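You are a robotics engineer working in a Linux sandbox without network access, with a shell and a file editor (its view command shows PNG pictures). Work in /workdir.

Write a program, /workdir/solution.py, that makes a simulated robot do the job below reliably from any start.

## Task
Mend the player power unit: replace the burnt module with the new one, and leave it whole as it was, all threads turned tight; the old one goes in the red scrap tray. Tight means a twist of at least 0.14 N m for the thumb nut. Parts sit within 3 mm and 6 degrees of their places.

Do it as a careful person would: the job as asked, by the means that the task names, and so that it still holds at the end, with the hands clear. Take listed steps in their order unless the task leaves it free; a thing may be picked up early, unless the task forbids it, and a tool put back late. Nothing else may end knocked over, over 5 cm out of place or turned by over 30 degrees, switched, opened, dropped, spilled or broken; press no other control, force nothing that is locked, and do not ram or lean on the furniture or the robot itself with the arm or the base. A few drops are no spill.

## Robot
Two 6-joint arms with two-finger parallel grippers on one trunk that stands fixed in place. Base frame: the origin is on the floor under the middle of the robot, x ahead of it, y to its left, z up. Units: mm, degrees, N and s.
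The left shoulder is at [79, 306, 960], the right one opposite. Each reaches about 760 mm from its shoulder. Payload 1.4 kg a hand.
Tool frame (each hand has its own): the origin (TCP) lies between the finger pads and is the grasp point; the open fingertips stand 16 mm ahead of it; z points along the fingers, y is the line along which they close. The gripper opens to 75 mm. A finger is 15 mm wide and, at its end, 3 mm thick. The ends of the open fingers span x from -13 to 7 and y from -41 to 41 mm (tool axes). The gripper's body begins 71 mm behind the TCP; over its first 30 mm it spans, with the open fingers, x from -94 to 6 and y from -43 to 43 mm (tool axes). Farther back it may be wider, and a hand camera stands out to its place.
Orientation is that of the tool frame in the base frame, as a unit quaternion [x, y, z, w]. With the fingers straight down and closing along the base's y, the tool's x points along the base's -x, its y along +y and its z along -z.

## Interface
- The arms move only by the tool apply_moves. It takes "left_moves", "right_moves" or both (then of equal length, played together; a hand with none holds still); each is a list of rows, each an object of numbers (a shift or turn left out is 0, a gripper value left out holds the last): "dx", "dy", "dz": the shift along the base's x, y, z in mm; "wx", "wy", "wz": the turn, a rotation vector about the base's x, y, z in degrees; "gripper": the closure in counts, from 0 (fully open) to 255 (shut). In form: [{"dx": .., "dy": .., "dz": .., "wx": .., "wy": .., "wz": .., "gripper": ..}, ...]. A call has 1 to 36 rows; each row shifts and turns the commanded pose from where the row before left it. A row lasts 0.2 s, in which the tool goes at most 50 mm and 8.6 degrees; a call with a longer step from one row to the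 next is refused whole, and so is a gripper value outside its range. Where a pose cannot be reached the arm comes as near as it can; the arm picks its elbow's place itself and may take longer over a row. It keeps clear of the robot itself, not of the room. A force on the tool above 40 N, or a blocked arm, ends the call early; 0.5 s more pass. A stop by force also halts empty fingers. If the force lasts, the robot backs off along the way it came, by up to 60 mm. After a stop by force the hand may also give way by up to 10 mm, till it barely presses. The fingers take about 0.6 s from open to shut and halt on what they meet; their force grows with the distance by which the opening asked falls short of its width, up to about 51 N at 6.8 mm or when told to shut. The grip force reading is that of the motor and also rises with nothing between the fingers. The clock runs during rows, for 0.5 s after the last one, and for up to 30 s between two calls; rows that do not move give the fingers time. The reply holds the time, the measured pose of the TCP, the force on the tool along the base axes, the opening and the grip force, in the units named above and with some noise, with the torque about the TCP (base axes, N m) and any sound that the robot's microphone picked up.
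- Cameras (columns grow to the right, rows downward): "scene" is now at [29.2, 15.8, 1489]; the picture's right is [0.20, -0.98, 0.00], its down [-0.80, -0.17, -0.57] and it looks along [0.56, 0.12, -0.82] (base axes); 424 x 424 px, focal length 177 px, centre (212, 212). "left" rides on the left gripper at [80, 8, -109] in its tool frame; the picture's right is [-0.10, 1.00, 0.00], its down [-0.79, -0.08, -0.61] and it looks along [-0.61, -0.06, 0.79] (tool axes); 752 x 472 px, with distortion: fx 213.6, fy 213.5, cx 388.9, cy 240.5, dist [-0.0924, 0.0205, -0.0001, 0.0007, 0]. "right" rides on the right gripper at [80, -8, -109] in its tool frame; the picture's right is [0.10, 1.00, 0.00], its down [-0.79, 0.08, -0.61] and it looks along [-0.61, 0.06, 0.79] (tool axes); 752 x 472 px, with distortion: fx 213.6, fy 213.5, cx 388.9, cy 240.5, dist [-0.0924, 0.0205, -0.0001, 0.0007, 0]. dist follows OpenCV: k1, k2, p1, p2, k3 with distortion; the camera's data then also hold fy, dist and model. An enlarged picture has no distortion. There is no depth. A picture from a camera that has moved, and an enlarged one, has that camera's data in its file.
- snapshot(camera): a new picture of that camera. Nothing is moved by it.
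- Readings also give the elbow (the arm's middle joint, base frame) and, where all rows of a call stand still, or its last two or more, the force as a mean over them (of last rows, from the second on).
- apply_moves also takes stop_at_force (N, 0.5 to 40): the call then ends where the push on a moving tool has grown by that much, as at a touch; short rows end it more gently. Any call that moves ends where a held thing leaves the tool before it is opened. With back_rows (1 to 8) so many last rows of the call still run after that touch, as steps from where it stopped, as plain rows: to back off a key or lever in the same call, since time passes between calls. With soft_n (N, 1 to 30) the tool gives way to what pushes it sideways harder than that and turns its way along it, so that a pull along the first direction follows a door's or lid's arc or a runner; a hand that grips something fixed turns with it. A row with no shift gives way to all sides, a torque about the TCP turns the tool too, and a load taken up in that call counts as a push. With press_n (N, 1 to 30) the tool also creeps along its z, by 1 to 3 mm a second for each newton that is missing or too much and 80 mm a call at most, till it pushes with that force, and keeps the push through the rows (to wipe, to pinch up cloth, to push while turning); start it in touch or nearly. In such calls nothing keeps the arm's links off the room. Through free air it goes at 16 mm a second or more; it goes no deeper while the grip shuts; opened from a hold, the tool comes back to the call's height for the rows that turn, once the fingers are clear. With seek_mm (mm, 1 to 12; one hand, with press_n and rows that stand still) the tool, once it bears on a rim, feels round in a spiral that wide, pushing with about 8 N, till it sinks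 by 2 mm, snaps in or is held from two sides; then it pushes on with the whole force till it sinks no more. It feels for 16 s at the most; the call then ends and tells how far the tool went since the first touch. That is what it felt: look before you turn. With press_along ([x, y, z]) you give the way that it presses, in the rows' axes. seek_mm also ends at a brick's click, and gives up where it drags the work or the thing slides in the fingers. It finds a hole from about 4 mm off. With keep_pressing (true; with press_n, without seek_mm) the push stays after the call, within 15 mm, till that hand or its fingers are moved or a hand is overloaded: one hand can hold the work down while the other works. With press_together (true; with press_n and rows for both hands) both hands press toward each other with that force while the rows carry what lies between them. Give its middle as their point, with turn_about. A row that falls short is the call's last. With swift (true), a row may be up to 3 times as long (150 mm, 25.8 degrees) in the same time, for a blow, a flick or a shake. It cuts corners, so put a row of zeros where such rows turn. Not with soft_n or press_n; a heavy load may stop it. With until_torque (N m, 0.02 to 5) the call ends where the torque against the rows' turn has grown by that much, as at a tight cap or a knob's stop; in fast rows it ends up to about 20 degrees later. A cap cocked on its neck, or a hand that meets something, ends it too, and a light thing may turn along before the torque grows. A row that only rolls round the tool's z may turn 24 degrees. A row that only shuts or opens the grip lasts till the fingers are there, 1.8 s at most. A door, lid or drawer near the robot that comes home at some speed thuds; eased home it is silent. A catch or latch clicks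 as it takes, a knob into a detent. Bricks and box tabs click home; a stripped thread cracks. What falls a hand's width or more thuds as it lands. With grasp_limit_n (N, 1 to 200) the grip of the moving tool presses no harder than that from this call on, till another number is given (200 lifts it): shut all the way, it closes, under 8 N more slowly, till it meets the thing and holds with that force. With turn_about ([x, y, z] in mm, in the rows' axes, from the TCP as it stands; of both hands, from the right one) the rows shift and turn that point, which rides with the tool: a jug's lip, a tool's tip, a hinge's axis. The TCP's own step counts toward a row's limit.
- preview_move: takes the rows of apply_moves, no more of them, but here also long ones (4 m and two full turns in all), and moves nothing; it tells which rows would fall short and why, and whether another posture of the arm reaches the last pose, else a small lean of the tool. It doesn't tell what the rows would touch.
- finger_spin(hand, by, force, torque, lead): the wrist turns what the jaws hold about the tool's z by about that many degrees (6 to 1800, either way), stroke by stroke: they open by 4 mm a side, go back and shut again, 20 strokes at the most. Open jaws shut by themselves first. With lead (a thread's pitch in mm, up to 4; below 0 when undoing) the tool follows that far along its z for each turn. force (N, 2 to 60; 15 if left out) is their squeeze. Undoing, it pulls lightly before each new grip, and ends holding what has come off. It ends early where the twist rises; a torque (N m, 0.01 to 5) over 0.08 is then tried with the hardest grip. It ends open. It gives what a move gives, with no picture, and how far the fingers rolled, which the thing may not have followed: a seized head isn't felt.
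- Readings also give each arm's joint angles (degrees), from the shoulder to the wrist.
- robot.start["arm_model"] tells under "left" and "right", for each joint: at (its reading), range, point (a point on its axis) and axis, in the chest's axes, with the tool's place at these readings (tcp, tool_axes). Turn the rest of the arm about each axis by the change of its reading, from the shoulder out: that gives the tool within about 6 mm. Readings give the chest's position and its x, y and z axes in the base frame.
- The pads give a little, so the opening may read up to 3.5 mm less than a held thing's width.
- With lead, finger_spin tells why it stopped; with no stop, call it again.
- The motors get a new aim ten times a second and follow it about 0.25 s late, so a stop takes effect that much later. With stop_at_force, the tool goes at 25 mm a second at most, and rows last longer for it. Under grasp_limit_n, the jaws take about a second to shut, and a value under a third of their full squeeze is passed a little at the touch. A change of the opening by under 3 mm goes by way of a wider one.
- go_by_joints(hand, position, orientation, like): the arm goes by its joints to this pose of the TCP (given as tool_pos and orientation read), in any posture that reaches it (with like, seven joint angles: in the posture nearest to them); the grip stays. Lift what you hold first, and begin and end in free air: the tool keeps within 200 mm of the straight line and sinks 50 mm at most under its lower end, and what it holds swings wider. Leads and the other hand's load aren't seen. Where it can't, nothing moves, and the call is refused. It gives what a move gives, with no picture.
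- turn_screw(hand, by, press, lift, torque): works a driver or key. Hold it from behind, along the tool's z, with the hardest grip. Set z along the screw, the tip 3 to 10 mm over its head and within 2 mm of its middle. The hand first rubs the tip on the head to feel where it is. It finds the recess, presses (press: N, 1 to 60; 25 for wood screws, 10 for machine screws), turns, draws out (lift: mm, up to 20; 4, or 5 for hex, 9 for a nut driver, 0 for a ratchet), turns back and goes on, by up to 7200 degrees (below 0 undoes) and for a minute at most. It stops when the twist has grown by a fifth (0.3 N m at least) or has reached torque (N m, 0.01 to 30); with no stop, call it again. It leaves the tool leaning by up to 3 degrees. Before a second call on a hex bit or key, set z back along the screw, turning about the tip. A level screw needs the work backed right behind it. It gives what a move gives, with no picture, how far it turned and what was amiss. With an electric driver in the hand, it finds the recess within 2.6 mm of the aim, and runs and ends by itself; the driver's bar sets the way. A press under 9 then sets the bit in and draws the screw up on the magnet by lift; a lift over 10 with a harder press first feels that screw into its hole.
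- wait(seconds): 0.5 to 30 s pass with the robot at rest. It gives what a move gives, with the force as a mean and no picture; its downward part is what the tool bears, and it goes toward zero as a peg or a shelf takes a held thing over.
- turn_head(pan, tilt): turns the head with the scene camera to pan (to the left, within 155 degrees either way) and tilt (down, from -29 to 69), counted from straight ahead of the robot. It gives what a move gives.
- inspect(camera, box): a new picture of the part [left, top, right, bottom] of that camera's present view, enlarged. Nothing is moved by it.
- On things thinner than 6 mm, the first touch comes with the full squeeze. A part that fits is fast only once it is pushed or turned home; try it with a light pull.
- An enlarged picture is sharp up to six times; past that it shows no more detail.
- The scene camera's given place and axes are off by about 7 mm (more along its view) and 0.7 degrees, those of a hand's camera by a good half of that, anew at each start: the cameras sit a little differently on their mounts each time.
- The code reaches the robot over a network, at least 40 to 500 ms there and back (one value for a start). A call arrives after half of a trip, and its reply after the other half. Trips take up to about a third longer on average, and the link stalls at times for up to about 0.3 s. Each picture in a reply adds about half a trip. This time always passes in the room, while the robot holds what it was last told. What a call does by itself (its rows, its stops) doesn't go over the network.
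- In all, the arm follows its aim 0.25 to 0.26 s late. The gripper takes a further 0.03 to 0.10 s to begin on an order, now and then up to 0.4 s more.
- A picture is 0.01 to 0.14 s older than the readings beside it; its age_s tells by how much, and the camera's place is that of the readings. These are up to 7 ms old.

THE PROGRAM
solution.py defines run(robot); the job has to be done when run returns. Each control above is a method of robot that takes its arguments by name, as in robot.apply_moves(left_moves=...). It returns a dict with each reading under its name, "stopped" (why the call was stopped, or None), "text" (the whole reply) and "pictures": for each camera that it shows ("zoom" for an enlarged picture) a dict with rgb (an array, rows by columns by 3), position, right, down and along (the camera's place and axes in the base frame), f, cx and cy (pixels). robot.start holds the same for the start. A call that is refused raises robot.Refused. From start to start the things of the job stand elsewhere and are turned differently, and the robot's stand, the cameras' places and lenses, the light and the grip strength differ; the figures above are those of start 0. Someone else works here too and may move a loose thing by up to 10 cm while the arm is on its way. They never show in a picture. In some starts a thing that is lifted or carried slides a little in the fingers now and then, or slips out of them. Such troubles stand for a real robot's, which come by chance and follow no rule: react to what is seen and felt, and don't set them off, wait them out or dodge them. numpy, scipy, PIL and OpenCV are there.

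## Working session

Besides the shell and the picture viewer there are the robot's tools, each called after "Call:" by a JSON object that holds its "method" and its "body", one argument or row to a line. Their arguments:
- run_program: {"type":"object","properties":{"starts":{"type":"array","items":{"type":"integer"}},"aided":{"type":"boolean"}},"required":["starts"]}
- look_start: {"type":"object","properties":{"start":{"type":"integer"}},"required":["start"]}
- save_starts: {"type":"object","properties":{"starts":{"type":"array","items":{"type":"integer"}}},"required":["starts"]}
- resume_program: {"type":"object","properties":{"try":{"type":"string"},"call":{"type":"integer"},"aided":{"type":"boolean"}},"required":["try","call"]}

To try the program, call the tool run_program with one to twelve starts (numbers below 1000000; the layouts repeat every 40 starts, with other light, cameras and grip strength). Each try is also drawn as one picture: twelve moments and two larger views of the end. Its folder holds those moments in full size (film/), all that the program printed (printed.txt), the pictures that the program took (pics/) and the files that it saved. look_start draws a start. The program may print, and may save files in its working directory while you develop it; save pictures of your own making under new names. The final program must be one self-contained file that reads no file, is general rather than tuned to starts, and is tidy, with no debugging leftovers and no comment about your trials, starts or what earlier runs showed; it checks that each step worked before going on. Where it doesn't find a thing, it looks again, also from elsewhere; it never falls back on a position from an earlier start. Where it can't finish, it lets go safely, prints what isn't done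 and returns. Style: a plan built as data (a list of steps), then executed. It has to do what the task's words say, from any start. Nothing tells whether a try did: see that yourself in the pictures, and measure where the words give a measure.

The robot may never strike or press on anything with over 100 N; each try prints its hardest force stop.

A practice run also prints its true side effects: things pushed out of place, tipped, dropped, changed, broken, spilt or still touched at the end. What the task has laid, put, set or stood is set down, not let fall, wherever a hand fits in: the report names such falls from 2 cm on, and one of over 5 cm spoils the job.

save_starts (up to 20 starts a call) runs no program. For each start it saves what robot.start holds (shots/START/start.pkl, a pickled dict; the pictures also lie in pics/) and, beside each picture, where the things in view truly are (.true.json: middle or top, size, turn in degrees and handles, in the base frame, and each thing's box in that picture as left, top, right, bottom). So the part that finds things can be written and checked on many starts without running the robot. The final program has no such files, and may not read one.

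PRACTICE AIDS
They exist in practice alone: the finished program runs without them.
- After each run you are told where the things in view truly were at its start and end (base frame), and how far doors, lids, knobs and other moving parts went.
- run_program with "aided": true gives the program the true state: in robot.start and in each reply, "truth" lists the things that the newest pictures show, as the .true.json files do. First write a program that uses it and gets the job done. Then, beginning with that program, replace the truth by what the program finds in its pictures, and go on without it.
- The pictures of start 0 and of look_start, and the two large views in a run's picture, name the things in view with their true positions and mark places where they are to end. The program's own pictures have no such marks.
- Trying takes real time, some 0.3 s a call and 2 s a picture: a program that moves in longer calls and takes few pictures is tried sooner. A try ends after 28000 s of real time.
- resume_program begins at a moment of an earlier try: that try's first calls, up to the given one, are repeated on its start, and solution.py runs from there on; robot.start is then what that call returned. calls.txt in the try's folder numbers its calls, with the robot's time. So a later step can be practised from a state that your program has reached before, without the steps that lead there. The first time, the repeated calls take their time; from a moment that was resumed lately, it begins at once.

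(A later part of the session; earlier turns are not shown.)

```bash
cd /workdir; cat src/60_bench.py src/70_planner.py
```

```text
# ---------------------------------------------------------------- the things' places, and the looks that keep them true

SEATED = (0.7, 0.7, 0.5, 1, 1, 1.5)     # how far a thing may be from its believed place: mm and degrees
LYING = (4, 4, 1.5, 2, 2, 6)
REPORTED = (8, 8, 4, 3, 3, 6)            # as another camera saw it
HELD = (2, 0.5, 2, 2, 5, 2)
GOOD_FIT = 0.6
FARTHEST = 760.0                        # nothing beyond this x can be reached
FREE_DEPTH = 240.0                      # of the strip along the bench's edge on which things may be put


def around(T, points, margin):
    """The points at a pose, each with a cube round it."""
    return (apply(T, points)[:, None] + margin * np.array(list(product((-1, 1), repeat=3)))).reshape(-1, 3)


class Workbench:
    """A thing is on the "unit", on the "bench" or in a hand ("left", "right"); its place is in that frame."""

    def __init__(self, link):
        self.link, self.world = link, World(link.readings)
        self.arms = {name: Arm(link, self.world, name) for name in ("left", "right")}
        self.things = make_things()
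        self.top = Solid.prism(rectangle(100, 1400, -1000, 1200), -200, -1)
        self.edge, self.leaflet, self.unit_found = 200.0, None, False

    def frame(self, thing):
        """The pose of what the thing is on, as a function of the filter's state."""
        if thing.on in self.arms:
            hand, joints = thing.on, self.arms[thing.on].joints()
            return lambda state=None: self.world.tool(hand, joints, state)
        return self.world.unit if thing.on == "unit" else self.world.bench

    def pose(self, thing):
        return self.frame(thing)() @ thing.place

    def put(self, thing, on, T=None):
        """Note what the thing is on now."""
        T = self.pose(thing) if T is None else T
        thing.on = on
        thing.place = inv(self.frame(thing)()) @ T

    def forget(self, thing):
        thing.last_known, thing.on = self.pose(thing)[:3, 3], None

    def off_seat(self, thing):
        """How far the thing is from its seat, along the unit's axes."""
        return (inv(self.world.unit()) @ self.pose(thing))[:3, 3] - thing.seat.place[:3, 3]

    def on_seat(self, thing, height):
        """Whether it is taken to lie level on its mate, less than this far up."""
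        *aside, up = self.off_seat(thing)
        return norm(aside) < 3 and -3 < up < height and tilt_of(self.pose(thing)) < 4

    def held_by(self, arm):
        return next((thing for thing in self.things.values() if thing.on == arm.name), None)

    def unit_parts(self):
        return [thing for thing in self.things.values() if thing.on == "unit"]

    def solids(self, *without):
        """All that stands on the bench or is held, as solids with their poses."""
        solids = [(solid, self.pose(thing)) for thing in self.things.values() for solid in thing.solids
                  if thing.on and thing not in without and (self.unit_found or thing.on != "unit")]
        if self.leaflet is not None:
            solids.append((leaflet_solid(), self.world.bench() @ self.leaflet))
        return solids

    def blockers(self, *without):
        return self.solids(*without) + [(solid, arm.tool()) for arm in self.arms.values()
                                        for solid in finger_solids(arm.opening())]

    def see_fingers(self, arm):
        """Learn how the hand's camera sits on the gripper."""
        view = arm.look(around(arm.tool(), [(4, -30, 0), (4, 30, 0)], 20))

        def tool(state):
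            return self.world.tool(arm.name, self.world.joints_in(view), state)
        fit = self.world.search(view, fingers_shape(arm.opening()), tool, np.eye(4), np.zeros(6))
        if fit.score < GOOD_FIT:
            raise Setback(f"the {arm.name} fingers are not made out")
        self.world.learn(view, fit, tool, np.eye(4), np.zeros(6))

    def see_unit(self, arm):
        """Place the unit and the hand against each other, by the cover or else by the open case."""
        world, cover, case = self.world, self.things["cover"], self.things["case"]
        outer, slack = (cover, (0.5, 0.5, 0.2, 0.2, 0.2, 0.4)) if cover.on == "unit" else (case, np.zeros(6))
        shape, local = outer.shape, outer.seat.place
        for doubt in ((0.5, 0.5, 0.3), (6, 6, 4), (30, 30, 12)):
            world.loosen(World.UNIT, doubt)
            view = arm.look(around(world.unit() @ local, shape.edges[::9, 0], 2 * doubt[0]))
            fit = world.search(view, shape, world.unit, local, slack, self.blockers(outer, case))
            if merit(fit) > GOOD_FIT:
                world.learn(view, fit, world.unit, local, slack)
                return
        self.unit_found = False
        raise Setback("the power unit does not show where it stood")

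    def see(self, arm, thing, slack=None):
        """Whether the thing shows near its believed place, which is then put right."""
        if slack is None:
            slack = {"unit": SEATED, "bench": LYING if thing.seen_by == arm.name else REPORTED}.get(thing.on, HELD)
        view, frame = arm.look(around(self.pose(thing), thing.corners, 6 + 2 * slack[0])), self.frame(thing)
        fit = self.world.search(view, thing.shape, frame, thing.place, slack, self.blockers(thing))
        if merit(fit) < GOOD_FIT:
            return False
        thing.place, thing.seen_by = self.world.learn(view, fit, frame, thing.place, slack), arm.name
        return True

    def support(self, eye, spot, thing):
        """Heights over the bench of what a thing that shows at this spot may lie on."""
        hits = [solid.crossing(apply(inv(T), eye), apply(inv(T), [spot]), 0)[0] for solid, T in self.solids(thing)]
        return {0, round((1 - min(hits + [1])) * (eye[2] - spot[2]))}

    def pick_out(self, view, thing, near=None, rises=None):
        """The pose of the thing, wherever it lies in this view, or None."""
        camera, height = self.world.camera(view), self.world.bench()[2, 3]
        bench_map, eye = BenchMap(view, camera, height), camera[:3, 3]
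        spots = [spot for spot in bench_map.spots(thing.mark) if spot[0] < FARTHEST]
        spots.sort(key=lambda spot: spot[0] if near is None else norm(spot[:2] - near[:2]))
        blockers = [(solid, inv(camera) @ T) for solid, T in self.blockers(thing)]
        twins = [self.pose(other)[:3, 3] for other in self.things.values()
                 if other is not thing and other.on and (other.size == thing.size).all()]
        found = []
        for spot in spots[:8]:
            for rise in rises or self.support(eye, spot, thing):
                fit = recognise(view, camera, bench_map, thing, spot, rise, blockers)
                T = camera @ fit.pose
                if merit(fit) > GOOD_FIT and all(norm(T[:3, 3] - twin) > 12 for twin in twins):
                    found.append((merit(fit) - 0.003 * abs(lowest(thing, T) - height - rise), T, height + rise))
        if not found:
            return None
        _, T, level = max(found, key=lambda entry: entry[0])
        lying = levelled(thing, T)
        if lying is None:
            return T
        ray = apply(lying, thing.middle) - eye
        return shifted(lying, *(ray * (level - lowest(thing, lying)) / ray[2]))

    def scene_views(self):
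        """Pictures of the head camera: closer ones of the bench's left and right, then one of all of it."""
        plain = View(self.link.call("snapshot", camera="scene")["pictures"]["scene"], "scene")
        to_camera = inv(plain.given) @ self.world.bench()
        return [self.link.zoom("scene", plain.project(apply(to_camera, np.c_[rectangle(280, 720, *span), np.zeros(4)])))
                for span in ((-20, 520), (-380, 160), (-480, 720))]

    def find_unit(self, views):
        """Place the unit by the head camera's pictures: by the cover, or roughly by the colour of the bare board."""
        world, cover = self.world, self.things["cover"]
        for view in views:
            if cover.on == "unit":
                T = self.pick_out(view, cover, rises=[cover.seat.place[2, 3]])
            else:
                spots = BenchMap(view, world.camera(view), world.bench()[2, 3] + 10).spots(self.things["case"].mark)
                T = flat(*min(spots, key=lambda spot: spot[0]), yaw_of(world.unit())) if spots else None
            if T is not None:
                world.state[World.UNIT] = *T[:2, 3], yaw_of(T) % 180 - 180
                world.loosen(World.UNIT, (10, 10, 4))
                if cover.on == "unit":
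                    fit = world.search(view, cover.shape, world.unit, cover.seat.place, SEATED)
                    world.learn(view, fit, world.unit, cover.seat.place, SEATED)
                self.unit_found = True
                return
        raise Setback("the power unit is not in sight")

    def find_fixtures(self, view):
        """The bench's edge and the leaflet."""
        x, y, z = self.world.unit()[:3, 3]
        bench_map = BenchMap(view, self.world.camera(view), z)
        self.edge = bench_map.front_edge(x - 40, y - 100, y + 250)
        corner = bench_map.paper_corner(self.edge, y - 120)
        self.leaflet = None if corner is None else flat(*corner, 0)

    def find(self, thing, views, near=None):
        """Whether one of these pictures shows the thing; it is then taken to lie there."""
        for view in views:
            T = self.pick_out(view, thing, near)
            if T is not None:
                self.put(thing, "bench", T)
                thing.seen_by = view.camera
                return True
        return False


# ---------------------------------------------------------------- choosing ways, grips and places

class Obstacles:
    """Convex solids with their poses, and balls (x, y, z, radius)."""

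    def __init__(self, solids, balls=((0, 0, -1e3, 0),)):
        most = max(len(solid.planes) for solid, _ in solids)
        self.planes = np.stack([np.resize(solid.planes @ inv(T), (most, 4)) for solid, T in solids])
        self.balls = np.array(balls, float)

    def clearance(self, body):
        to_solids = (self.planes[..., :3] @ body[:, :3].T + self.planes[..., 3:]).max(1).min(0)
        to_balls = (distance.cdist(self.balls[:, :3], body[:, :3]) - self.balls[:, 3:]).min(0)
        return (np.minimum(to_solids, to_balls) - body[:, 3]).min()


def outline_at(thing, T):
    return np.c_[apply(T, thing.outline), np.zeros(len(thing.outline))]


def lying_at(thing, x, y, z, R):
    """The pose with this turn whose middle is over x, y and whose lowest corner is at z."""
    middle = R @ thing.middle
    return pose((x - middle[0], y - middle[1], z - lowest(thing, pose(R=R))), R)


def lean_of(T):
    """How far the fingers lean ahead, about the line along which they close."""
    return np.degrees(np.arctan2(-T[2, 0], -T[2, 2]))


def hand_yaw(T):
    return np.degrees(np.arctan2(-T[0, 1], T[1, 1]))


def holding_pose(arm, unit):
    """Closed fingertips on the transformer, the hand low and on its side, out of the other's way."""
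    point = apply(unit, TRANSFORMER)
    return downward(*point, arm.heading(point), 62) @ flat(0, 0, -16, -90)


def both_ways(*values):
    return [0] + [value * side for value in values for side in (1, -1)]


DETOURS = ((0, 0), (50, 0), (0, 60), (50, 60), (0, 120), (100, 120))    # toward the base, and to the left
RESTS = (np.eye(3), rot(x=90), rot(x=-90))              # upright, or on either long side
Grasp = namedtuple("Grasp", "arm grip width held")      # grip: tool in the thing's frame; held: thing in the tool's


class Planner:
    ROOM = 22.0                         # kept round the hand on its way
    SPARE = 14.0                        # by which the fingers open wider than a thing
    HOVER = 32.0

    def __init__(self, bench):
        self.bench, self.world = bench, bench.world

    def obstacles(self, arm, *without):
        other = next(other for other in self.bench.arms.values() if other is not arm)
        solids = self.bench.solids(self.bench.held_by(arm), *without) + [(self.bench.top, self.world.bench())]
        return Obstacles(solids, other.body(other.tool(), other.opening()))

    def route(self, arm, goal, opening):
        """Poses on the lowest way to the goal that leaves room, or else on the one that leaves most."""
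        start, held, obstacles = arm.tool(), self.bench.held_by(arm), self.obstacles(arm)

        def room(T):
            body = arm.body(T, opening)
            return obstacles.clearance(np.r_[body, outline_at(held, T @ held.place)] if held else body)
        ends = [(T[:3, 3], room(T)) for T in (start, goal)]

        def lack(A, B):
            """By how much the room on a leg falls short; near the ends less is asked."""
            poses = arm.sweep(A, B, step=14, turn=9)
            if min(map(arm.margin, poses)) < min(0, arm.margin(start)) - 2:
                return np.inf
            rooms = np.array([room(T) for T in poses])
            wanted = [min(self.ROOM, *(gap + 0.2 * norm(T[:3, 3] - at) - 3 for at, gap in ends)) for T in poses]
            return max(0, max(wanted - rooms)) if rooms.min() > min(0, ends[0][1]) - 3 else np.inf

        def gates(T, level):
            poses = [arm.raised(shifted(T, dy=aside), level, inward) for inward, aside in DETOURS]
            return sorted(((lack(T, gate), gate) for gate in poses), key=lambda option: option[0])[:4]

        def ways():
            for rise in (0, 20, 45, 80, 130):
                level = max(start[2, 3], goal[2, 3]) + rise
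                for (first, A), (last, B) in product(gates(start, level), gates(goal, level)):
                    if max(first, last) < best[0]:
                        yield max(first, lack(A, B), last), [start, A, B, goal]
        best = np.inf, None
        for way in ways():
            best = min(best, way, key=lambda option: option[0])
            if best[0] < 1:
                break
        if best[1] is None:
            raise Setback(f"no clear way for the {arm.name} arm")
        legs = [(A, B) for A, B in zip(best[1], best[1][1:]) if max(apart(A, B)) > 0.5]
        return [T for A, B in legs for T in arm.sweep(A, B) + [B]][:-1] or [goal]

    def fits(self, arm, T, opening, obstacles, room=1.5):
        """Whether the hand can stand at this pose and come to it from above."""
        return arm.margin(T) > 3 and all(obstacles.clearance(arm.body(shifted(T, dz=dz), opening)) > room
                                         for dz in (0, 12, self.HOVER))

    def viewpoint(self, arm, point):
        """A pose from which the hand's camera looks down on this point."""
        obstacles, heading = self.obstacles(arm), arm.heading(point)
        options = product(range(0, 200, 25), (0, 10, 20, 30), both_ways(30, 60), (110, 150, 200))
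        for back, lean, turn, height in sorted(options, key=lambda o: o[0] + 2 * o[1] + abs(o[2]) + o[3]):
            T = downward(*(point + rot(z=heading) @ (-back, 0, height)), heading + turn, lean)
            if self.fits(arm, T, 50, obstacles, self.ROOM):
                return T
        raise Setback(f"the {arm.name} hand cannot get a view of the place")

    def usual_grasp(self, arm, thing, T, obstacles, room=1.5):
        """The grip with which the thing is fitted, if the hand can take it so at this pose."""
        if tilt_of(T) > 10:
            return None
        as_before, *others = (thing.grip_pose(turn) for turn in thing.turns)
        others.sort(key=lambda grip: abs(wrap(hand_yaw(T @ grip) - arm.heading(T[:3, 3]))))
        for grip in (as_before, *others):
            if self.fits(arm, T @ grip, thing.grip.width + self.SPARE, obstacles, room):
                return Grasp(arm, grip, thing.grip.width, inv(grip))
        return None

    def grasps(self, thing, rest):
        """Grips from which the thing can be set down as rest says, the plainest first."""
        T, options = self.bench.pose(thing), []
        point = apply(T, thing.middle) + UP * (thing.size[np.abs(T[2, :3]).argmax()] / 2 - thing.grip.depth)
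        for axis, side in product((1, 0), (1, -1)):
            across = side * T[:3, axis]
            if abs(across[2]) > 0.6 or abs(rest[2, axis]) > 0.5 or thing.size[axis] > 66:
                continue
            ahead = np.cross(across, UP) / norm(np.cross(across, UP))
            square = pose(point, np.c_[-ahead, across, np.cross(-ahead, across)])
            for lean in range(-30, 46, 5):
                true = square @ pose(R=rot(y=-lean)) @ PINCH
                then = lean_of(pose(R=rest) @ inv(T) @ true)
                strain = max(then - 40, -25 - then, 0)
                for skew, tilt, lift in product(both_ways(10, 20), both_ways(6, 12), (0, 2, 4)) if strain <= 25 else ():
                    cost = abs(lean - 12) + 3 * strain + 1.2 * abs(skew) + 1.6 * abs(tilt) + 6 * lift + 4 * (axis == 0)
                    options.append((cost, true, rot(z=skew) @ rot(*(tilt * ahead)), lift, thing.size[axis]))
        obstacles = {arm: self.obstacles(arm, thing) for arm in self.bench.arms.values()}
        options.sort(key=lambda option: option[0])
        for room, (_, true, R, lift, width) in product((1.5, -1), options):
            tool = shifted(turned(true, R, point), dz=lift)
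            for arm in obstacles:
                if self.fits(arm, tool, min(width + self.SPARE, 75), obstacles[arm], room):
                    yield Grasp(arm, inv(T) @ tool, width, inv(shifted(true, dz=lift)) @ T)

    def free_cells(self, near):
        """Points of the strip along the bench's edge, the nearest first."""
        right = -150 if self.bench.leaflet is None else self.bench.leaflet[1, 3] + 60
        cells = np.mgrid[self.bench.edge + 30:self.bench.edge + FREE_DEPTH:18, right:640:18].reshape(2, -1).T
        return cells[np.argsort(np.linalg.norm(cells - near, axis=1))]

    def spots(self, arm, thing, rest, cells, level=0.0, room=16.0):
        """Ways to set the held thing down, as its pose at rest and the tool's; from a small slant it rights itself."""
        held, width = thing.place, thing.width
        obstacles, others = self.obstacles(arm, thing), Obstacles(self.bench.solids(thing))
        z, edge = self.world.bench()[2, 3] + level, self.bench.edge
        plain = pose(R=rest) @ inv(held)
        tips = [tip for tip in both_ways(10, 20) if -33 < lean_of(plain) + tip < 50 and abs(plain[2, 1]) < 0.35]
        cells = [(x, y) for x, y in cells if others.clearance(np.array([(x, y, z + 8, 0)])) > 6]
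        for tip, (x, y) in product(tips, cells):
            for turn in both_ways(20, 40, 60, 80, 100):
                R = rot(z=arm.heading((x, y)) + turn - hand_yaw(plain))
                tool = lying_at(thing, x, y, z, R @ rot(*(-tip * plain[:3, 1])) @ rest) @ inv(held)
                if arm.margin(tool) < 4:
                    continue
                T = lying_at(thing, x, y, z, R @ rest)
                outline = outline_at(thing, shifted(T, dz=level and room))
                inside = level or edge + 18 < outline[:, 0].min() and outline[:, 0].max() < edge + FREE_DEPTH + 10
                if inside and others.clearance(outline) >= room - 0.1 and self.fits(arm, tool, width + self.SPARE, obstacles):
                    yield T, tool

    def parking(self, arm, thing, taker, near):
        """The tool's pose that stands the thing where the taker's usual grip can get it, or None."""
        obstacles = Obstacles(self.bench.solids(thing) + [(self.bench.top, self.world.bench())])
        cells = [cell for cell in self.free_cells(near) if norm(cell - taker.linkage.base[:2]) < 540]
        return next((tool for room in (24, 12) for T, tool in self.spots(arm, thing, np.eye(3), cells, room=room)
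                     if all(self.usual_grasp(taker, thing, T @ flat(dx, 0, 0, yaw), obstacles, 2.5)
                            for dx, yaw in ((0, 0), (5, 8), (-5, -8)))), None)

    def halfway(self, arm, thing, taker):
        """The tool's pose that lays the thing as near to the taker as it can, upright or else on its side, or None."""
        cells = self.free_cells(taker.linkage.base[:2] + (380, 0))
        return next((tool for rest in RESTS for _, tool in self.spots(arm, thing, rest, cells)), None)

    def tray_spot(self, arm, thing):
        """The tool's pose that lays the held thing on the tray's floor, or None."""
        tray = self.bench.pose(self.bench.things["tray"])
        cells = apply(tray, sorted(product(both_ways(8, 16), both_ways(8, 16), [0]), key=norm))[:, :2]
        return next((tool for rest in RESTS for _, tool in self.spots(arm, thing, rest, cells, TRAY_FLOOR, 6)), None)

    def slide(self, goal):
        """Poses through which the closed unit can be slid to the goal without touching anything, or None."""
        start, cover, arm = self.world.unit(), self.bench.things["cover"], self.bench.arms["left"]
        parts = self.bench.unit_parts()
        others, obstacles = Obstacles(self.bench.solids(*parts)), self.obstacles(arm, *parts)

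        def room(T):
            return others.clearance(outline_at(cover, T))
        wanted = min(14, room(start) - 2, max(room(goal) - 2, 0))
        for via in (blend(start, goal, 0.5), pose(goal[:3, 3], start[:3, :3]), pose(start[:3, 3], goal[:3, :3]),
                    shifted(start, dy=50), shifted(goal, dy=50), shifted(blend(start, goal, 0.5), dy=90)):
            way = [blend(A, B, share) for A, B in ((start, via), (via, goal)) for share in np.linspace(0, 1, 9)]
            if all(room(T) > wanted and apply(T, cover.corners)[:, 0].min() > self.bench.edge - 25
                   and self.fits(arm, T @ cover.seat.place @ self.knob_grip(start, goal), 44, obstacles) for T in way):
                return [via, goal]
        return None

    def way_home(self, home):
        """A way for the unit to where it stood, or as near to it as there is room."""
        offsets = sorted(product(both_ways(12, 24), repeat=2), key=norm)
        way = next(filter(None, (self.slide(shifted(home, *offset)) for offset in offsets)), None)
        if way is None:
            raise Setback("there is no clear way back for the power unit")
        return way

    def knob_grip(self, *units):
        """The grip on the cover's knob with the least lean that reaches the unit at all these poses."""
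        cover, arm = self.bench.things["cover"], self.bench.arms["left"]
        grips = [cover.grip_pose(lean=lean) for lean in (15, 20, 25, 30, 35)]
        return next((grip for grip in grips if all(arm.margin(T @ cover.seat.place @ grip) > 6 for T in units)), grips[-1])

    def working_place(self):
        """A way for the unit to a place where the left hand stands upright over both nuts and the right can hold it."""
        unit, (left, right), things = self.world.unit(), self.bench.arms.values(), self.bench.things
        others = Obstacles(self.bench.solids(*self.bench.unit_parts()))
        x = np.clip(min(unit[0, 3], 440), self.bench.edge + 65, None)
        options = sorted(product(both_ways(15, 30), both_ways(15, 30, 45, 60, 80, 100), both_ways(10, 20)),
                         key=lambda change: norm(change * np.array([1.5, 1, 2])))
        for room, (dx, dy, turn) in product((30, 14, 4), options):
            T = flat(x + dx, 225 + dy, unit[2, 3], turn - 95)
            nuts = [apply(T, (stud, 0, 70)) for stud in STUDS]
            if (self.bench.edge + 55 < T[0, 3] < self.bench.edge + FREE_DEPTH - 50
                    and all(left.margin(downward(*nut, left.heading(nut) + yaw)) > 3 for nut in nuts for yaw in (-100, 0, 100))
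                    and right.margin(holding_pose(right, T)) > 3 and others.clearance(outline_at(things["cover"], T)) > room
                    and others.clearance(right.body(holding_pose(right, T), 0)) > 6):
                way = self.slide(T)
                if way:
                    return way
        raise Setback("there is no room to work on the power unit")
```

```bash
cd /workdir; cat src/80_hands.py src/90_run.py
```

```text
# ---------------------------------------------------------------- handling things

REST = {"left": downward(240, 430, 985, 35, 10), "right": downward(200, -350, 985, -12, 10)}
SQUEEZE = 7.0                           # the fingers are told to shut this much tighter than a thing is wide
GIVE = 4.5                              # on a thing, they do not read more than this under its width
ASIDE = {"cover": (20, 330), "clamp": (70, 160), "heat sink": (70, 210)}    # where parts wait, from the unit


class Hands:
    """Looking for things, taking them and setting them down."""

    def __init__(self, robot):
        self.link = Link(robot)
        self.bench = Workbench(self.link)
        self.planner, self.world, self.things = Planner(self.bench), self.bench.world, self.bench.things
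        self.left, self.right = self.bench.arms.values()
        self.holding = False            # the right hand holds the unit down

    def travel(self, arm, goal, opening=None):
        way = self.planner.route(arm, goal, arm.opening() if opening is None else opening)
        arm.follow(way, opening=opening, swift=True)

    def stand_back(self, arm):
        if arm is self.right and self.holding:
            self.holding = False
            arm.push(0)
            arm.shift(dz=50)
        if apart(arm.tool(), REST[arm.name])[0] > 30:
            self.travel(arm, REST[arm.name])

    def overview(self):
        """The head camera's pictures, with both arms out of its way."""
        for arm in (self.right, self.left):
            self.stand_back(arm)
        return self.bench.scene_views()

    def other(self, arm):
        return self.right if arm is self.left else self.left

    def look_from_above(self, arm, point):
        """A wide picture of the bench round a point."""
        if abs(point[1]) < 200 or arm is self.right:
            self.stand_back(self.other(arm))
        self.travel(arm, self.planner.viewpoint(arm, point), None if self.bench.held_by(arm) else 50)
        return arm.look(apply(pose(point), np.c_[circle(0, 0, 140), np.zeros(20)]))

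    def nearer(self, point):
        return min(self.left, self.right, key=lambda arm: norm(point[:2] - arm.linkage.base[:2]))

    def search(self, thing, arm=None):
        """Find a loose thing from close by: where it last was, where the head camera sees it, then all along the bench."""
        bench = self.bench
        last = bench.pose(thing)[:3, 3] if thing.on else thing.last_known

        def shows_at(point):
            viewer = arm or self.nearer(point)
            point = np.r_[point[:2], self.world.bench()[2, 3]]
            if not bench.find(thing, [self.look_from_above(viewer, point)], point):
                return False
            if apart(bench.pose(thing), pose(point))[0] > 70:
                self.look_from_above(viewer, bench.pose(thing)[:3, 3])
            view = viewer.look(around(bench.pose(thing), thing.corners, 30))
            found = bench.find(thing, [view], bench.pose(thing)[:3, 3]) and bench.see(viewer, thing)
            if found and thing.seat and bench.on_seat(thing, thing.seat.entry):
                bench.put(thing, "unit")
                raise Setback(f"the {thing.name} lies on its seat")
            return found

        if last is not None and shows_at(last):
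            return
        if bench.find(thing, self.overview(), last) and shows_at(bench.pose(thing)[:3, 3]):
            return
        arm = None
        if not any(shows_at(np.array([bench.edge + depth, y, 0])) for depth in (190, 90) for y in range(-200, 560, 150)):
            raise Setback(f"the {thing.name} is not to be found")

    def lose(self, thing, why):
        self.bench.forget(thing)
        raise Setback(f"the {thing.name} {why}")

    def close_in(self, arm, thing, grip, width):
        """Bring the open fingers round a thing, looking on the way down."""
        bench = self.bench

        def aim(height):
            return shifted(bench.pose(thing) @ grip, dz=height)
        planned = aim(0)
        self.travel(arm, aim(Planner.HOVER), min(width + Planner.SPARE, 75))
        for height in (12, 0):
            if thing.on == "unit":
                bench.see_unit(arm)
            elif not bench.see(arm, thing) and height > 10:
                self.lose(thing, "does not show where it lay")
            if np.greater(apart(planned, aim(0)), (18, 14)).any():
                raise Setback(f"the {thing.name} is not where it was taken to be")
            arm.settle(aim(height), 2 if height > 10 else 1.2)

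    def shut_on(self, arm, thing, width):
        if not width - GIVE < arm.grip(width - SQUEEZE) < width + 2.5:
            raise Setback(f"the fingers closed to {arm.opening():.1f} mm on the {thing.name}, which is {width:.0f} wide")

    def in_hand(self, arm, thing):
        """Whether the thing shows in the fingers; a setback if they have closed on nothing."""
        if arm.opening() < thing.width - GIVE:
            self.lose(thing, "has slipped out of the fingers")
        return self.bench.see(arm, thing) or self.bench.see(arm, thing, np.multiply(HELD, 3))

    def pick(self, thing, grasp):
        arm, grip, width, held = grasp
        self.close_in(arm, thing, grip, width)
        self.shut_on(arm, thing, width)
        start = arm.tool()
        arm.shift(dz=16 + 3 * thing.weight)
        if arm.tool()[2, 3] < start[2, 3] + 4:
            arm.shift(dz=-14)
            self.lose(thing, "does not come up")
        thing.on, thing.place, thing.width = arm.name, held, width
        self.in_hand(arm, thing)

    def set_down(self, arm, thing, tool):
        """Lower the held thing till it is borne, and let go."""
        self.travel(arm, shifted(tool, dz=18))
        before = thing.place
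        if self.in_hand(arm, thing):
            if np.greater(apart(before, thing.place), (6, 10)).any():
                raise Setback(f"the {thing.name} has moved in the fingers")
            arm.line(shifted(tool @ before @ inv(thing.place), dz=5))
        if not any(arm.sink(7) > 3 for _ in range(6)):
            raise Setback(f"nothing bears the {thing.name}")
        arm.push(0.5)
        self.let_go(arm, thing, "bench")

    def let_go(self, arm, thing, on):
        self.bench.put(thing, on)
        arm.grip(min(thing.width + Planner.SPARE, 75))
        arm.shift(dz=Planner.HOVER + 4)

    def lay_down(self, arm, thing, tool):
        """Set the held thing down, if a spot was found for it, and look how it lies."""
        if tool is None:
            raise Setback(f"there is no free spot for the {thing.name}")
        self.set_down(arm, thing, tool)
        if not self.bench.see(arm, thing):
            self.search(thing, arm)

    def hand_over(self, arm, thing, taker):
        """Lay the held thing where the taker gets a better grip on it."""
        offset = ASIDE.get(thing.name, (-10, 160)) if arm is taker is self.left else (0, -170)
        tool = self.planner.parking(arm, thing, taker, self.world.unit()[:2, 3] + offset)
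        self.lay_down(arm, thing, self.planner.halfway(arm, thing, taker) if tool is None else tool)

    def pick_up(self, thing, taker):
        """Take a thing from the bench: by the taker's usual grip if it can, else by any that brings it nearer to that."""
        if thing.on is None or thing.seen_by not in self.bench.arms:
            self.search(thing)
        T = self.bench.pose(thing)
        self.stand_back(self.other(taker))
        grasp = self.planner.usual_grasp(taker, thing, T, self.planner.obstacles(taker, thing))
        if grasp is None:
            self.stand_back(taker)
            grasp = next((grasp for rest in RESTS for grasp in self.planner.grasps(thing, rest)), None)
        if grasp is None:
            raise Setback(f"neither hand can get at the {thing.name}")
        self.pick(thing, grasp)

    def fetch(self, thing, taker):
        """Get a thing into the taker's usual grip, by way of the bench as often as it takes."""
        for _ in range(8):
            arm = self.bench.arms.get(thing.on)
            if arm is None:
                self.pick_up(thing, taker)
            elif arm is taker and self.in_hand(arm, thing) and any(
                    np.less(apart(thing.grip_pose(turn) @ thing.place, np.eye(4)), (7, 17)).all() for turn in thing.turns):
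                return
            else:
                self.hand_over(arm, thing, taker)
        raise Setback(f"the {thing.name} does not come into a good grip")

    def hold_unit(self):
        """The right hand's closed fingertips hold the open unit down by its transformer."""
        arm = self.right
        if self.holding:
            return

        def aim(height):
            return shifted(holding_pose(arm, self.world.unit()), dz=height)
        self.travel(arm, arm.raised(aim(0), aim(95)[2, 3], 40), 40)
        self.bench.see_fingers(arm)
        self.bench.see_unit(arm)
        self.travel(arm, aim(40), 1)
        self.bench.see_unit(arm)
        arm.settle(aim(8), 2)
        self.holding = True
        arm.sink(14)
        for force in (2, 5):
            arm.push(force)
            if np.greater(np.abs((inv(self.world.unit()) @ (arm.tool() - aim(2.5)))[:3, 3]), (10, 13, 4)).any():
                raise Setback("the right hand does not bear on the transformer")

    def withdraw(self, arm):
        """Ease off, let go of all that is not carried, and come up into free air."""
        thing = self.bench.held_by(arm)
        if thing and arm.opening() < thing.width - GIVE:
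            self.bench.forget(thing)
        if arm.lead.any():
            arm.push(0)
        if arm is self.right:
            self.holding = False
        if arm.reading("gripper_force") > 5 and arm.opening() > 3 and not self.bench.held_by(arm):
            arm.grip(min(arm.opening() + Planner.SPARE, 75))
        T = arm.tool()
        if T[2, 3] < self.world.bench()[2, 3] + 100:
            arm.line(arm.raised(T, T[2, 3] + 35))


# ---------------------------------------------------------------- the plan

PLAN = [
    ("survey",),
    ("draw_near",),
    ("unscrew", "left nut"),
    ("unscrew", "right nut"),
    ("take_off", "cover"),
    ("take_off", "clamp"),
    ("take_off", "heat sink"),
    ("scrap", "burnt module"),
    ("fit", "new module"),
    ("fit", "heat sink"),
    ("fit", "clamp"),
    ("fit", "cover"),
    ("screw_on", "right nut"),
    ("screw_on", "left nut"),
    ("put_back",),
    ("stand_clear",),
]
ATTEMPTS = 6


def carry_out(job, step):
    """Whether the step was done, in one of several attempts."""
    for attempt in range(ATTEMPTS):
        try:
            if attempt:
                job.recover()
            getattr(job, step[0])(*step[1:])
            return True
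        except Setback as setback:
            print(f"{' '.join(step)}: {setback}")
    return False


def run(robot):
    job = Job(robot)
    for index, step in enumerate(PLAN):
        if not carry_out(job, step):
            carry_out(job, ("give_up",))
            print("Not done:", "; ".join(" ".join(step) for step in PLAN[index:]))
            return
    print("The power unit is mended.")
```

```bash
cd /workdir; cat src/85_job.py; cat dev/harness.py dev/core.py
```

```text
# ---------------------------------------------------------------- the steps of the job

STROKE = 200.0                          # degrees that the wrist turns a nut at a time
PITCH = 0.8
STROKE_RISE = PITCH * STROKE / 360
TIGHT = 0.2                             # N m
GAZES = ((12, 55), (24, 49), (2, 60), (12, 44))         # pan and tilt of the head


class Job(Hands):
    """Each step reads the state that it finds, so that it can be begun again after a setback."""

    def __init__(self, robot):
        super().__init__(robot)
        self.home = None                # where the unit stood
        self.gazes = cycle(GAZES)

    def recover(self):
        for arm in (self.left, self.right):
            self.withdraw(arm)
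        if not self.bench.unit_found:
            self.locate_unit()

    def locate_unit(self):
        """Find the unit with the head camera, from another angle each time, then look at it from close by."""
        bench, arm = self.bench, self.left
        pan, tilt = next(self.gazes)
        self.link.call("turn_head", pan=pan, tilt=tilt)
        views = self.overview()
        bench.find_unit(views)
        bench.find_fixtures(views[-1])
        empty = not bench.held_by(arm)
        self.travel(arm, self.planner.viewpoint(arm, apply(self.world.unit(), (0, 0, 30))), 50 if empty else None)
        if empty:
            bench.see_fingers(arm)
        bench.see_unit(arm)
        return views

    def note_loose(self, views):
        """Note where the things stand that the unit and the hands have to keep clear of."""
        for thing in (self.things[name] for name in ("tray", "pad", "new module")):
            if thing.on in (None, "bench"):
                self.bench.find(thing, [views[1], views[0], views[2]])

    def survey(self):
        views = self.locate_unit()
        self.bench.find_fixtures(views[-1])
        self.note_loose(views)

    def slide_unit(self, way):
        """Slide the closed unit by the cover's knob, bearing part of its weight."""
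        arm, cover, world = self.left, self.things["cover"], self.world
        self.close_in(arm, cover, self.planner.knob_grip(world.unit(), way[-1]), cover.grip.width)
        self.shut_on(arm, cover, cover.grip.width)
        hold = inv(world.unit()) @ arm.tool()
        if self.home is None:
            self.home = world.unit()
        try:
            arm.push(-2.5)
            for T in way:
                arm.line(T @ hold, step=10, down=-2.5)
            arm.push(0)
        finally:
            T = arm.tool() @ inv(hold)
            world.state[World.UNIT] = *T[:2, 3], yaw_of(T)
            world.loosen(World.UNIT, (3, 3, 2))
        arm.grip(cover.grip.width + Planner.SPARE)
        arm.shift(dz=Planner.HOVER)
        self.bench.see_unit(arm)
        if np.greater(apart(world.unit(), way[-1]), (15, 8)).any():
            raise Setback("the power unit has not come along")

    def draw_near(self):
        self.slide_unit(self.planner.working_place())

    def put_back(self):
        self.note_loose(self.overview())
        self.slide_unit(self.planner.way_home(self.home))

    def nut_pose(self, T, turn):
        """The tool upright round a nut at this pose, turned by that much from the middle of the wrist's range."""
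        return flat(*T[:3, 3], self.left.heading(T[:3, 3]) + turn) @ self.things[NUTS[0]].grip_pose()

    def see_nut(self, nut):
        """How high the nut stands over its seat."""
        self.world.loosen(World.UNIT, (1.5, 1.5, 1))
        self.bench.see_unit(self.left)
        if not any(self.bench.see(self.left, nut, slack) for slack in ((0.5, 0.5, 2, 1, 1, 0.1), (1, 1, 4, 3, 3, 0.1))):
            self.lose(nut, "does not show on its stud")
        height = self.bench.off_seat(nut)[2]
        nut.place = shifted(nut.seat.place, dz=height)
        return height

    def go_to_nut(self, nut, turn):
        T = self.bench.pose(nut)
        self.close_in(self.left, nut, inv(T) @ self.nut_pose(T, turn), nut.grip.width)

    def turn_nut(self, nut, strokes):
        """Strokes of the wrist; counted below zero they screw the nut on."""
        way = np.sign(strokes)
        for _ in range(abs(strokes)):
            self.left.settle(self.nut_pose(self.bench.pose(nut), -way * STROKE / 2), 1.5)
            arc = [self.nut_pose(self.bench.pose(nut), way * turn) for turn in np.linspace(-STROKE / 2, STROKE / 2, 10)]
            loaded = [shifted(T, dz=min(0, 2.5 * way)) for T in arc[1:]]
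            self.left.follow([nut.grip.width - 2.5, *loaded, arc[-1], nut.grip.width + 10, *arc[-2::-1]], swift=True)
            nut.place = shifted(nut.place, dz=way * STROKE_RISE)

    def unscrew(self, name):
        nut, arm = self.things[name], self.left
        if nut.on == "unit":
            self.go_to_nut(nut, -STROKE / 2)
            for _ in range(7):
                near_end = self.see_nut(nut) > nut.seat.rest - 1.2
                self.turn_nut(nut, 3)
                if near_end:
                    break
            self.see_nut(nut)
            arm.settle(self.nut_pose(self.bench.pose(nut), -STROKE / 2), 1)
            self.draw_off(nut)
        self.lay_aside(nut)

    def draw_off(self, thing):
        """Pull the thing straight up off the unit, no harder than it takes."""
        arm = self.left
        self.shut_on(arm, thing, thing.grip.width)
        held, start = inv(arm.tool()) @ self.bench.pose(thing), arm.tool()

        def rise():
            return arm.tool()[2, 3] - start[2, 3]
        for pull in (3, 4.5, 6, 7.5, 9) if thing.seat.snaps else ():
            arm.push(-pull)
            if rise() > 3:
                break
        for height in (11, thing.seat.lift + 4):
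            arm.line(shifted(start, dz=height), step=6, down=-thing.weight)
            if rise() < height - 6:
                arm.line(start, step=6, down=0)
                raise Setback(f"the {thing.name} does not come off")
        thing.on, thing.place, thing.width, arm.lead = arm.name, held, thing.grip.width, np.zeros(6)
        self.world.loosen(World.UNIT, (1, 1, 1))
        self.in_hand(arm, thing)

    def lay_aside(self, thing):
        """Leave the thing on the bench, clear of the unit."""
        for _ in range(4):
            if thing.on is None:
                self.search(thing)
            if thing.on == "bench":
                unit = Obstacles([(solid, self.bench.pose(part)) for part in self.bench.unit_parts() for solid in part.solids])
                if unit.clearance(outline_at(thing, self.bench.pose(thing))) > 7:
                    return
                self.pick_up(thing, self.left)
            self.hand_over(self.bench.arms[thing.on], thing, self.left)
        raise Setback(f"the {thing.name} does not lie clear of the unit")

    def free(self, thing):
        """Take a part that sits on the unit into the left hand."""
        inside = thing.name != "cover"
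        if inside and not self.holding:
            self.stand_back(self.left)
            self.hold_unit()
        self.close_in(self.left, thing, thing.grip_pose(lean=25 if inside else None), thing.grip.width)
        self.draw_off(thing)

    def take_off(self, name):
        thing = self.things[name]
        if thing.on == "unit":
            self.free(thing)
        self.lay_aside(thing)

    def in_tray(self, thing):
        """Whether the thing lies in the tray, as a fresh look at the tray shows."""
        bench, tray = self.bench, self.things["tray"]
        if not (tray.on and bench.see(bench.arms[thing.seen_by], tray)):
            self.search(tray)
        return (np.abs(apply(inv(bench.pose(tray)) @ bench.pose(thing), thing.middle)) < (40, 36, 22)).all()

    def scrap(self, name):
        thing, tray = self.things[name], self.things["tray"]
        if thing.on == "unit":
            self.free(thing)
        self.stand_back(self.right)
        for _ in range(4):
            if thing.on is None or thing.on == "bench" and thing.seen_by == "scene":
                self.search(thing)
            if thing.on == "bench":
                if self.in_tray(thing):
                    return
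                self.pick_up(thing, self.left)
            arm = self.bench.arms[thing.on]
            self.search(tray, arm)
            tool = self.planner.tray_spot(arm, thing)
            if tool is None:
                self.hand_over(arm, thing, self.other(arm))
                self.pick_up(thing, self.other(arm))
                continue
            self.travel(arm, shifted(tool, dz=30))
            if not self.bench.see(arm, tray):
                self.lose(tray, "does not show where it stood")
            self.lay_down(arm, thing, tool)
        raise Setback(f"the {thing.name} does not lie in the tray")

    def over_seat(self, thing, height):
        """The tool's pose that brings the held thing that high over its seat."""
        seat = self.world.unit() @ thing.seat.place
        usual = self.nut_pose(seat, STROKE / 2) if thing.name in NUTS else seat @ thing.grip_pose()
        poses = [seat @ flat(0, 0, height, turn) @ inv(thing.place) for turn in thing.turns]
        return min(poses, key=lambda T: apart(T, usual)[1])

    def offer(self, thing):
        """Bring the held thing just over its mate, looking at both on the way down."""
        arm, bench, seat = self.left, self.bench, thing.seat
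        self.travel(arm, self.over_seat(thing, seat.lift + 12))
        bench.see_unit(arm)
        if not self.in_hand(arm, thing):
            raise Setback(f"the {thing.name} does not show in the fingers")
        arm.settle(self.over_seat(thing, seat.entry + 9), 1.5)
        if thing.name != "cover":       # it hides the case from here on
            bench.see_unit(arm)
        self.in_hand(arm, thing)
        arm.settle(self.over_seat(thing, seat.entry + 2), 0.7)

    def rub_in(self, thing):
        """Circle the held thing on its mate under a light load, so that it drops in where it fits."""
        middle = self.over_seat(thing, self.bench.off_seat(thing)[2])
        spiral = [rot(z=angle) @ (4 * np.sin(np.radians(angle / 4)), 0, 0) for angle in range(0, 721, 30)]
        self.left.push(2)
        self.left.follow([shifted(middle, *offset) for offset in spiral], down=2)

    def mate(self, thing):
        """Get the thing into the left hand and lower it onto its mate till it is borne there."""
        arm, seat = self.left, thing.seat
        self.fetch(thing, arm)
        self.stand_back(self.right)
        self.offer(thing)
        self.link.heard = ""
        for _ in range(int(seat.entry / 4) + 4):
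            if arm.sink(4) > 3 + 2.5 * thing.weight:
                break
        if self.bench.off_seat(thing)[2] > seat.rest + 1:
            self.rub_in(thing)
        height = self.bench.off_seat(thing)[2]
        if height > (seat.rest + seat.entry) / 2 + 0.5:
            raise Setback(f"the {thing.name} stands {height:.1f} mm over its seat")

    def press_home(self, thing):
        """Press till it snaps, and try it with a pull that is lighter than the unit."""
        for force in (3, 6, 9, 12, 15):
            self.left.push(force)
            if "snap" in self.link.heard:
                break
        self.left.push(-2)
        if self.bench.off_seat(thing)[2] > 3:
            raise Setback(f"the {thing.name} is not fast")

    def fit(self, name):
        thing, arm, bench = self.things[name], self.left, self.bench
        if thing.on == "unit":
            self.free(thing)
        self.mate(thing)
        if thing.seat.snaps:
            self.press_home(thing)
        arm.push(0.5 + thing.weight)
        self.let_go(arm, thing, "unit")
        if name != "cover":
            bench.see_unit(arm)
        if not bench.see(arm, thing, (2, 2, 2, 3, 3, 3)):
            self.lose(thing, "does not show on its seat")
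        if not bench.on_seat(thing, max(2, thing.seat.entry / 2)):
            raise Setback(f"the {name} does not lie flat on its seat")
        thing.place = thing.seat.place
        bench.see_unit(arm)

    def screw_on(self, name):
        nut, arm = self.things[name], self.left
        if nut.on == "unit":
            self.go_to_nut(nut, STROKE / 2)
        else:
            self.mate(nut)
            arm.push(0.5)
            self.bench.put(nut, "unit", self.world.unit() @ shifted(nut.seat.place, dz=nut.seat.rest))
            arm.grip(nut.grip.width + 10)
        for _ in range(8):
            strokes = min(3, int((self.see_nut(nut) - 1.1) / STROKE_RISE))
            if strokes < 1:
                return self.tighten(nut)
            self.turn_nut(nut, -strokes)
        arm.settle(self.nut_pose(self.bench.pose(nut), STROKE / 2), 1)
        self.draw_off(nut)
        raise Setback(f"the {name} does not take the thread")

    def tighten(self, nut):
        arm = self.left
        for _ in range(3):
            arm.settle(self.nut_pose(self.bench.pose(nut), 0), 1)
            reply = self.link.call("finger_spin", hand="left", by=900, lead=PITCH, torque=TIGHT, force=20)
            arm.slack = np.zeros(6)
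            if self.see_nut(nut) < 0.8 and "twist" in reply["text"]:
                return arm.shift(dz=Planner.HOVER)
        raise Setback(f"the {nut.name} does not turn tight")

    def stand_clear(self):
        for arm in (self.right, self.left):
            self.stand_back(arm)

    def give_up(self):
        """Set down whatever is still held."""
        self.recover()
        for arm in (self.left, self.right):
            thing = self.bench.held_by(arm)
            if thing:
                self.lay_down(arm, thing, self.planner.halfway(arm, thing, arm))
        self.stand_clear()
"""runs the plan with logging, state dumps per step and resume"""
from core import *
import core, traceback, sys
LOG=open('log.txt','a',buffering=1)
def log(*a): print(*a,file=LOG)
def plain(v):
    if isinstance(v,(list,tuple)): return all(plain(x) for x in v)
    if isinstance(v,(dict,set)): return all(plain(x) for x in (v.values() if isinstance(v,dict) else v))
    return v is None or isinstance(v,(np.ndarray,np.generic,float,int,str,bool))
def objects(job):
    o=dict(job=job,bench=job.bench,world=job.world,left=job.left,right=job.right); o.update(job.things); return o
STATIC={'size','mark','grip','seat','turns','corners','middle','outline','name','mounts'}
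def dump(job,f,**more): pickle.dump(dict(objs={n:{k:v for k,v in o.__dict__.items() if k not in STATIC and plain(v)} for n,o in objects(job).items()},**more),open(f,'wb'))
def both(*a): log('!!!!!',*a); print(*a)
core.print=both
class Dev:
    def __init__(s,robot,resume=None):
        s.r=Spy(robot); first=robot.start; s.step=0; s.n=0
        if first['t']>0:
            d=load(resume); s.r.start=load(d['start']); s.startfile=d['start']
        else:
            s.startfile=os.getcwd()+'/start.pkl'; pickle.dump(first,open(s.startfile,'wb'))
        s.job=job=Job(s.r)
        if first['t']>0:
            job.link.readings=first; s.step=d['step']; s.r.calls=d['calls']
            for n,o in objects(job).items(): o.__dict__.update(d['objs'].get(n,{}))
        s.patch()
    def t(s): return '%5.1f #%d'%(s.job.link.readings['t'],s.r.calls)
    def patch(s):
        job=s.job; w=job.world; b=job.bench; search,learn,call=w.search,w.learn,job.link.call
        names={id(t.shape):t.name for t in job.things.values()}
        def search2(view,shape,parent,local,slack,blockers=()):
            t0=time.time(); f=search(view,shape,parent,local,slack,blockers); s.n+=1; nm=names.get(id(shape),'fingers')
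            E=inv(w.camera(view))@parent(w.state)@local; d=twist(inv(E)@f.pose); tag='v%03d_%s'%(s.n,nm.replace(' ',''))
            log(s.t(),tag,view.camera[0],'sc %.2f n %d'%(f.score,f.count),'d',d[:3].round(1),d[3:].round(1),'%.1fs'%(time.time()-t0))
            back=inv(w.camera(view)); cv2.imwrite(tag+'.jpg',draw(view,[(shape,f.pose,[(x,back@T) for x,T in blockers])],sc=1))
            pickle.dump(dict(png=cv2.imencode('.png',view.rgb)[1],f=view.focal,c=view.centre,given=view.given,camera=view.camera,C=w.camera(view),E=E,fit=tuple(f),U=w.unit(),blockers=[(x,back@T) for x,T in blockers],truth=s.r.truth),open(tag+'.pkl','wb'))
            return f
        w.search=search2
        po=b.pick_out
        def po2(view,thing,near=None,rises=None):
            t0=time.time(); T=po(view,thing,near,rises); s.n+=1; tag='v%03d_find_%s'%(s.n,thing.name.replace(' ',''))
            log(s.t(),tag,view.camera[0],None if T is None else (apply(T,thing.middle).round(0),'yaw %.0f tilt %.0f'%(yaw_of(T),tilt_of(T))),'%.1fs'%(time.time()-t0))
            cv2.imwrite(tag+'.jpg',draw(view,[] if T is None else [(thing.shape,inv(w.camera(view))@T)],sc=1))
            pickle.dump(dict(png=cv2.imencode('.png',view.rgb)[1],f=view.focal,c=view.centre,given=view.given,camera=view.camera,C=w.camera(view),U=w.unit(),truth=s.r.truth),open(tag+'.pkl','wb'))
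            return T
        b.pick_out=po2
        def call2(name,**k):
            r=call(name,**k)
            if name in('apply_moves','finger_spin','wait'):
                arm=job.right if 'right_moves' in k or k.get('hand')=='right' else job.left; h=arm.name; T=inv(w.unit())@arm.tool()
                fr=sys._getframe(1); st=[]
                while fr and len(st)<9:
                    if fr.f_code.co_name not in('call','follow','line','<genexpr>','call2') and 'src' in fr.f_code.co_filename: st.append(fr.f_code.co_name)
                    fr=fr.f_back
                extra=[l for l in r['text'].split('\n') if not l.startswith(('t:','left_','right_','chest','head pan','left joints','right joints','stops so','stopped in'))]
                log(s.t(),h[0],'<'.join(st[:2]),'U',(T@inv(PINCH))[:3,3].round(1),'F',r[h+'_contact_force'],'op',r[h+'_opening'],('lead %.1f'%(arm.linkage.forward(arm.joints()+arm.lead)-arm.linkage.forward(arm.joints()))[2,3] if arm.lead.any() else ''),(r['stopped'] or ''),extra or '')
            return r
        job.link.call=call2
        osf=b.off_seat
        def os2(thing):
            v=osf(thing); fr=sys._getframe(1); log('      off',thing.name,fr.f_code.co_name,v.round(2),'tilt %.1f'%tilt_of(b.pose(thing)),s.true(thing)); return v
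        b.off_seat=os2
    TRUE={'clamp':'heat sink clamp','case':'power unit case'}
    def true(s,thing):
        tr={t['name']:t for t in s.r.truth or []}; c=tr.get('power unit case')
        if not c: return ''
        U=inv(flat(*c['centre'][:2],750,c['yaw'])); key=s.TRUE.get(thing.name,thing.name); key='nut' if 'nut' in key else key
        return [(apply(U,t['centre']).round(0).tolist(),t.get('tilt')) for n,t in tr.items() if n==key or (key in n and key!='heat sink')]
    def save(s,tag=None):
        dump(s.job,'state%s.pkl'%(s.step if tag is None else tag),step=s.step,calls=s.r.calls,start=s.startfile)
    def go(s,upto=99,tries=1):
        job=s.job
        while s.step<min(upto,len(PLAN)):
            step=PLAN[s.step]; s.save(); log('=====',s.step,step,s.t()); t0=time.time()
            try:
                if tries>1: ok=carry_out(job,step)
                else: getattr(job,step[0])(*step[1:]); ok=True
            except Exception as e:
                ok=False; log(traceback.format_exc()); print('step',s.step,step,s.t(),repr(e)[:200])
            if not ok: s.save('_fail'); return False
            s.step+=1
        s.save(); log('===== end',s.step,s.t()); print('reached step',s.step,s.t()); return True
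"""loads the program's sources, plus dev helpers"""
import glob,pickle,os,json,time
for _f in sorted(glob.glob('/workdir/src/[0-9]*.py')): exec(compile(open(_f).read(),_f,'exec'))
np.set_printoptions(suppress=True,precision=2,linewidth=170)
def load(f): return pickle.load(open(f if f.endswith('pkl') else f+'.pkl','rb'))
def keep(view,name,world=None,**more):
    cv2.imwrite(name+'.png',view.rgb[...,::-1])
    pic=dict(rgb=view.rgb,f=view.focal,cx=view.centre[0]+.5,cy=view.centre[1]+.5,position=view.given[:3,3],right=view.given[:3,0],down=view.given[:3,1],along=view.given[:3,2])
    pickle.dump(dict(pic=pic,camera=view.camera,C=None if world is None else world.camera(view),U=None if world is None else world.unit(),state=None if world is None else world.state,**more),open(name+'.pkl','wb'))
def box_points(T,x0,x1,y0,y1,z0,z1): return apply(T,[(x,y,z) for x in(x0,x1) for y in(y0,y1) for z in(z0,z1)])
def draw(view,items,f=None,sc=1.5):
    im=cv2.resize(view.rgb[...,::-1].copy(),None,fx=sc,fy=sc,interpolation=cv2.INTER_CUBIC)
    for shape,T,*bl in items:
        e=shape.visible(T,*bl)
        for u in view.project(apply(T,e[:,0])):
            if np.abs(u).max()<5000: cv2.circle(im,tuple(int(x) for x in (u+.5)*sc),1,(0,255,0),-1)
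    if view.camera!='scene': im=np.ascontiguousarray(im[::-1,::-1])
    if f: cv2.imwrite(f,im)
    return im
def sheet(ims,cols,f='/workdir/v.png',sc=1):
    h=max(i.shape[0] for i in ims); w=max(i.shape[1] for i in ims); rows=-(-len(ims)//cols); M=np.zeros((rows*h,cols*w,3),np.uint8)
    for k,i in enumerate(ims): M[k//cols*h:k//cols*h+i.shape[0],k%cols*w:k%cols*w+i.shape[1]]=i
    cv2.imwrite(f,cv2.resize(M,None,fx=sc,fy=sc,interpolation=cv2.INTER_AREA))
def rectify(view,T,z,x0,x1,y0,y1,s,grid=10):
    X,Y=np.meshgrid(np.arange(x0,x1,1/s),np.arange(y1,y0,-1/s))
    uv=view.project(apply(T,np.stack([X,Y,X*0+z],-1))).astype(np.float32)
    im=cv2.remap(view.rgb[...,::-1].copy(),uv[...,0],uv[...,1],cv2.INTER_CUBIC)
    if grid:
        for x in range(int(np.ceil(x0/grid))*grid,int(x1),grid):
            u=int(round((x-x0)*s)); im[::4,u]=(0,255,0); cv2.putText(im,str(x),(u+1,12),0,.4,(0,255,255))
        for y in range(int(np.ceil(y0/grid))*grid+grid,int(y1),grid):
            v=int(round((y1-y)*s)); im[v,::4]=(0,255,0); cv2.putText(im,str(y),(1,v-2),0,.4,(0,255,255))
    return im
def brief(arm,tag=''):
    r=arm.link.readings; h=arm.name; T=inv(arm.world.unit())@arm.tool()
    extra=[l for l in r['text'].split('\n') if not l.startswith(('t:','left_','right_','chest','head pan','left joints','right joints','stops so','stopped in'))]
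    print(tag,'t',r['t'],h[0],'U',T[:3,3],rotvec(T[:3,:3]@np.diag([-1,1,-1])).round(1),'F',r[h+'_contact_force'],'M',r[h+'_ft_torque'],'op',r[h+'_opening'],r[h+'_gripper_force'],(r['stopped'] or '')[:70],extra or '')
def tell(truth,*names):
    for t in truth or []:
        if any(n in t['name'] for n in names): print('   ',t['name'],t.get('centre'),t.get('yaw'),t.get('tilt'),t.get('foot_top_z'),{k:v for k,v in t.items() if k not in('name','centre','size','yaw','tilt','foot_top_z','box')} or '')
class Spy:
    """keeps the newest truth"""
    def __init__(s,robot): s._r=robot; s.start=robot.start; s.Refused=robot.Refused; s.truth=robot.start.get('truth'); s.calls=0
    def __getattr__(s,n):
        f=getattr(s._r,n)
        def g(**k):
            r=f(**k); s.calls+=1
            if r.get('truth'): s.truth=r['truth']
            return r
        return g
```

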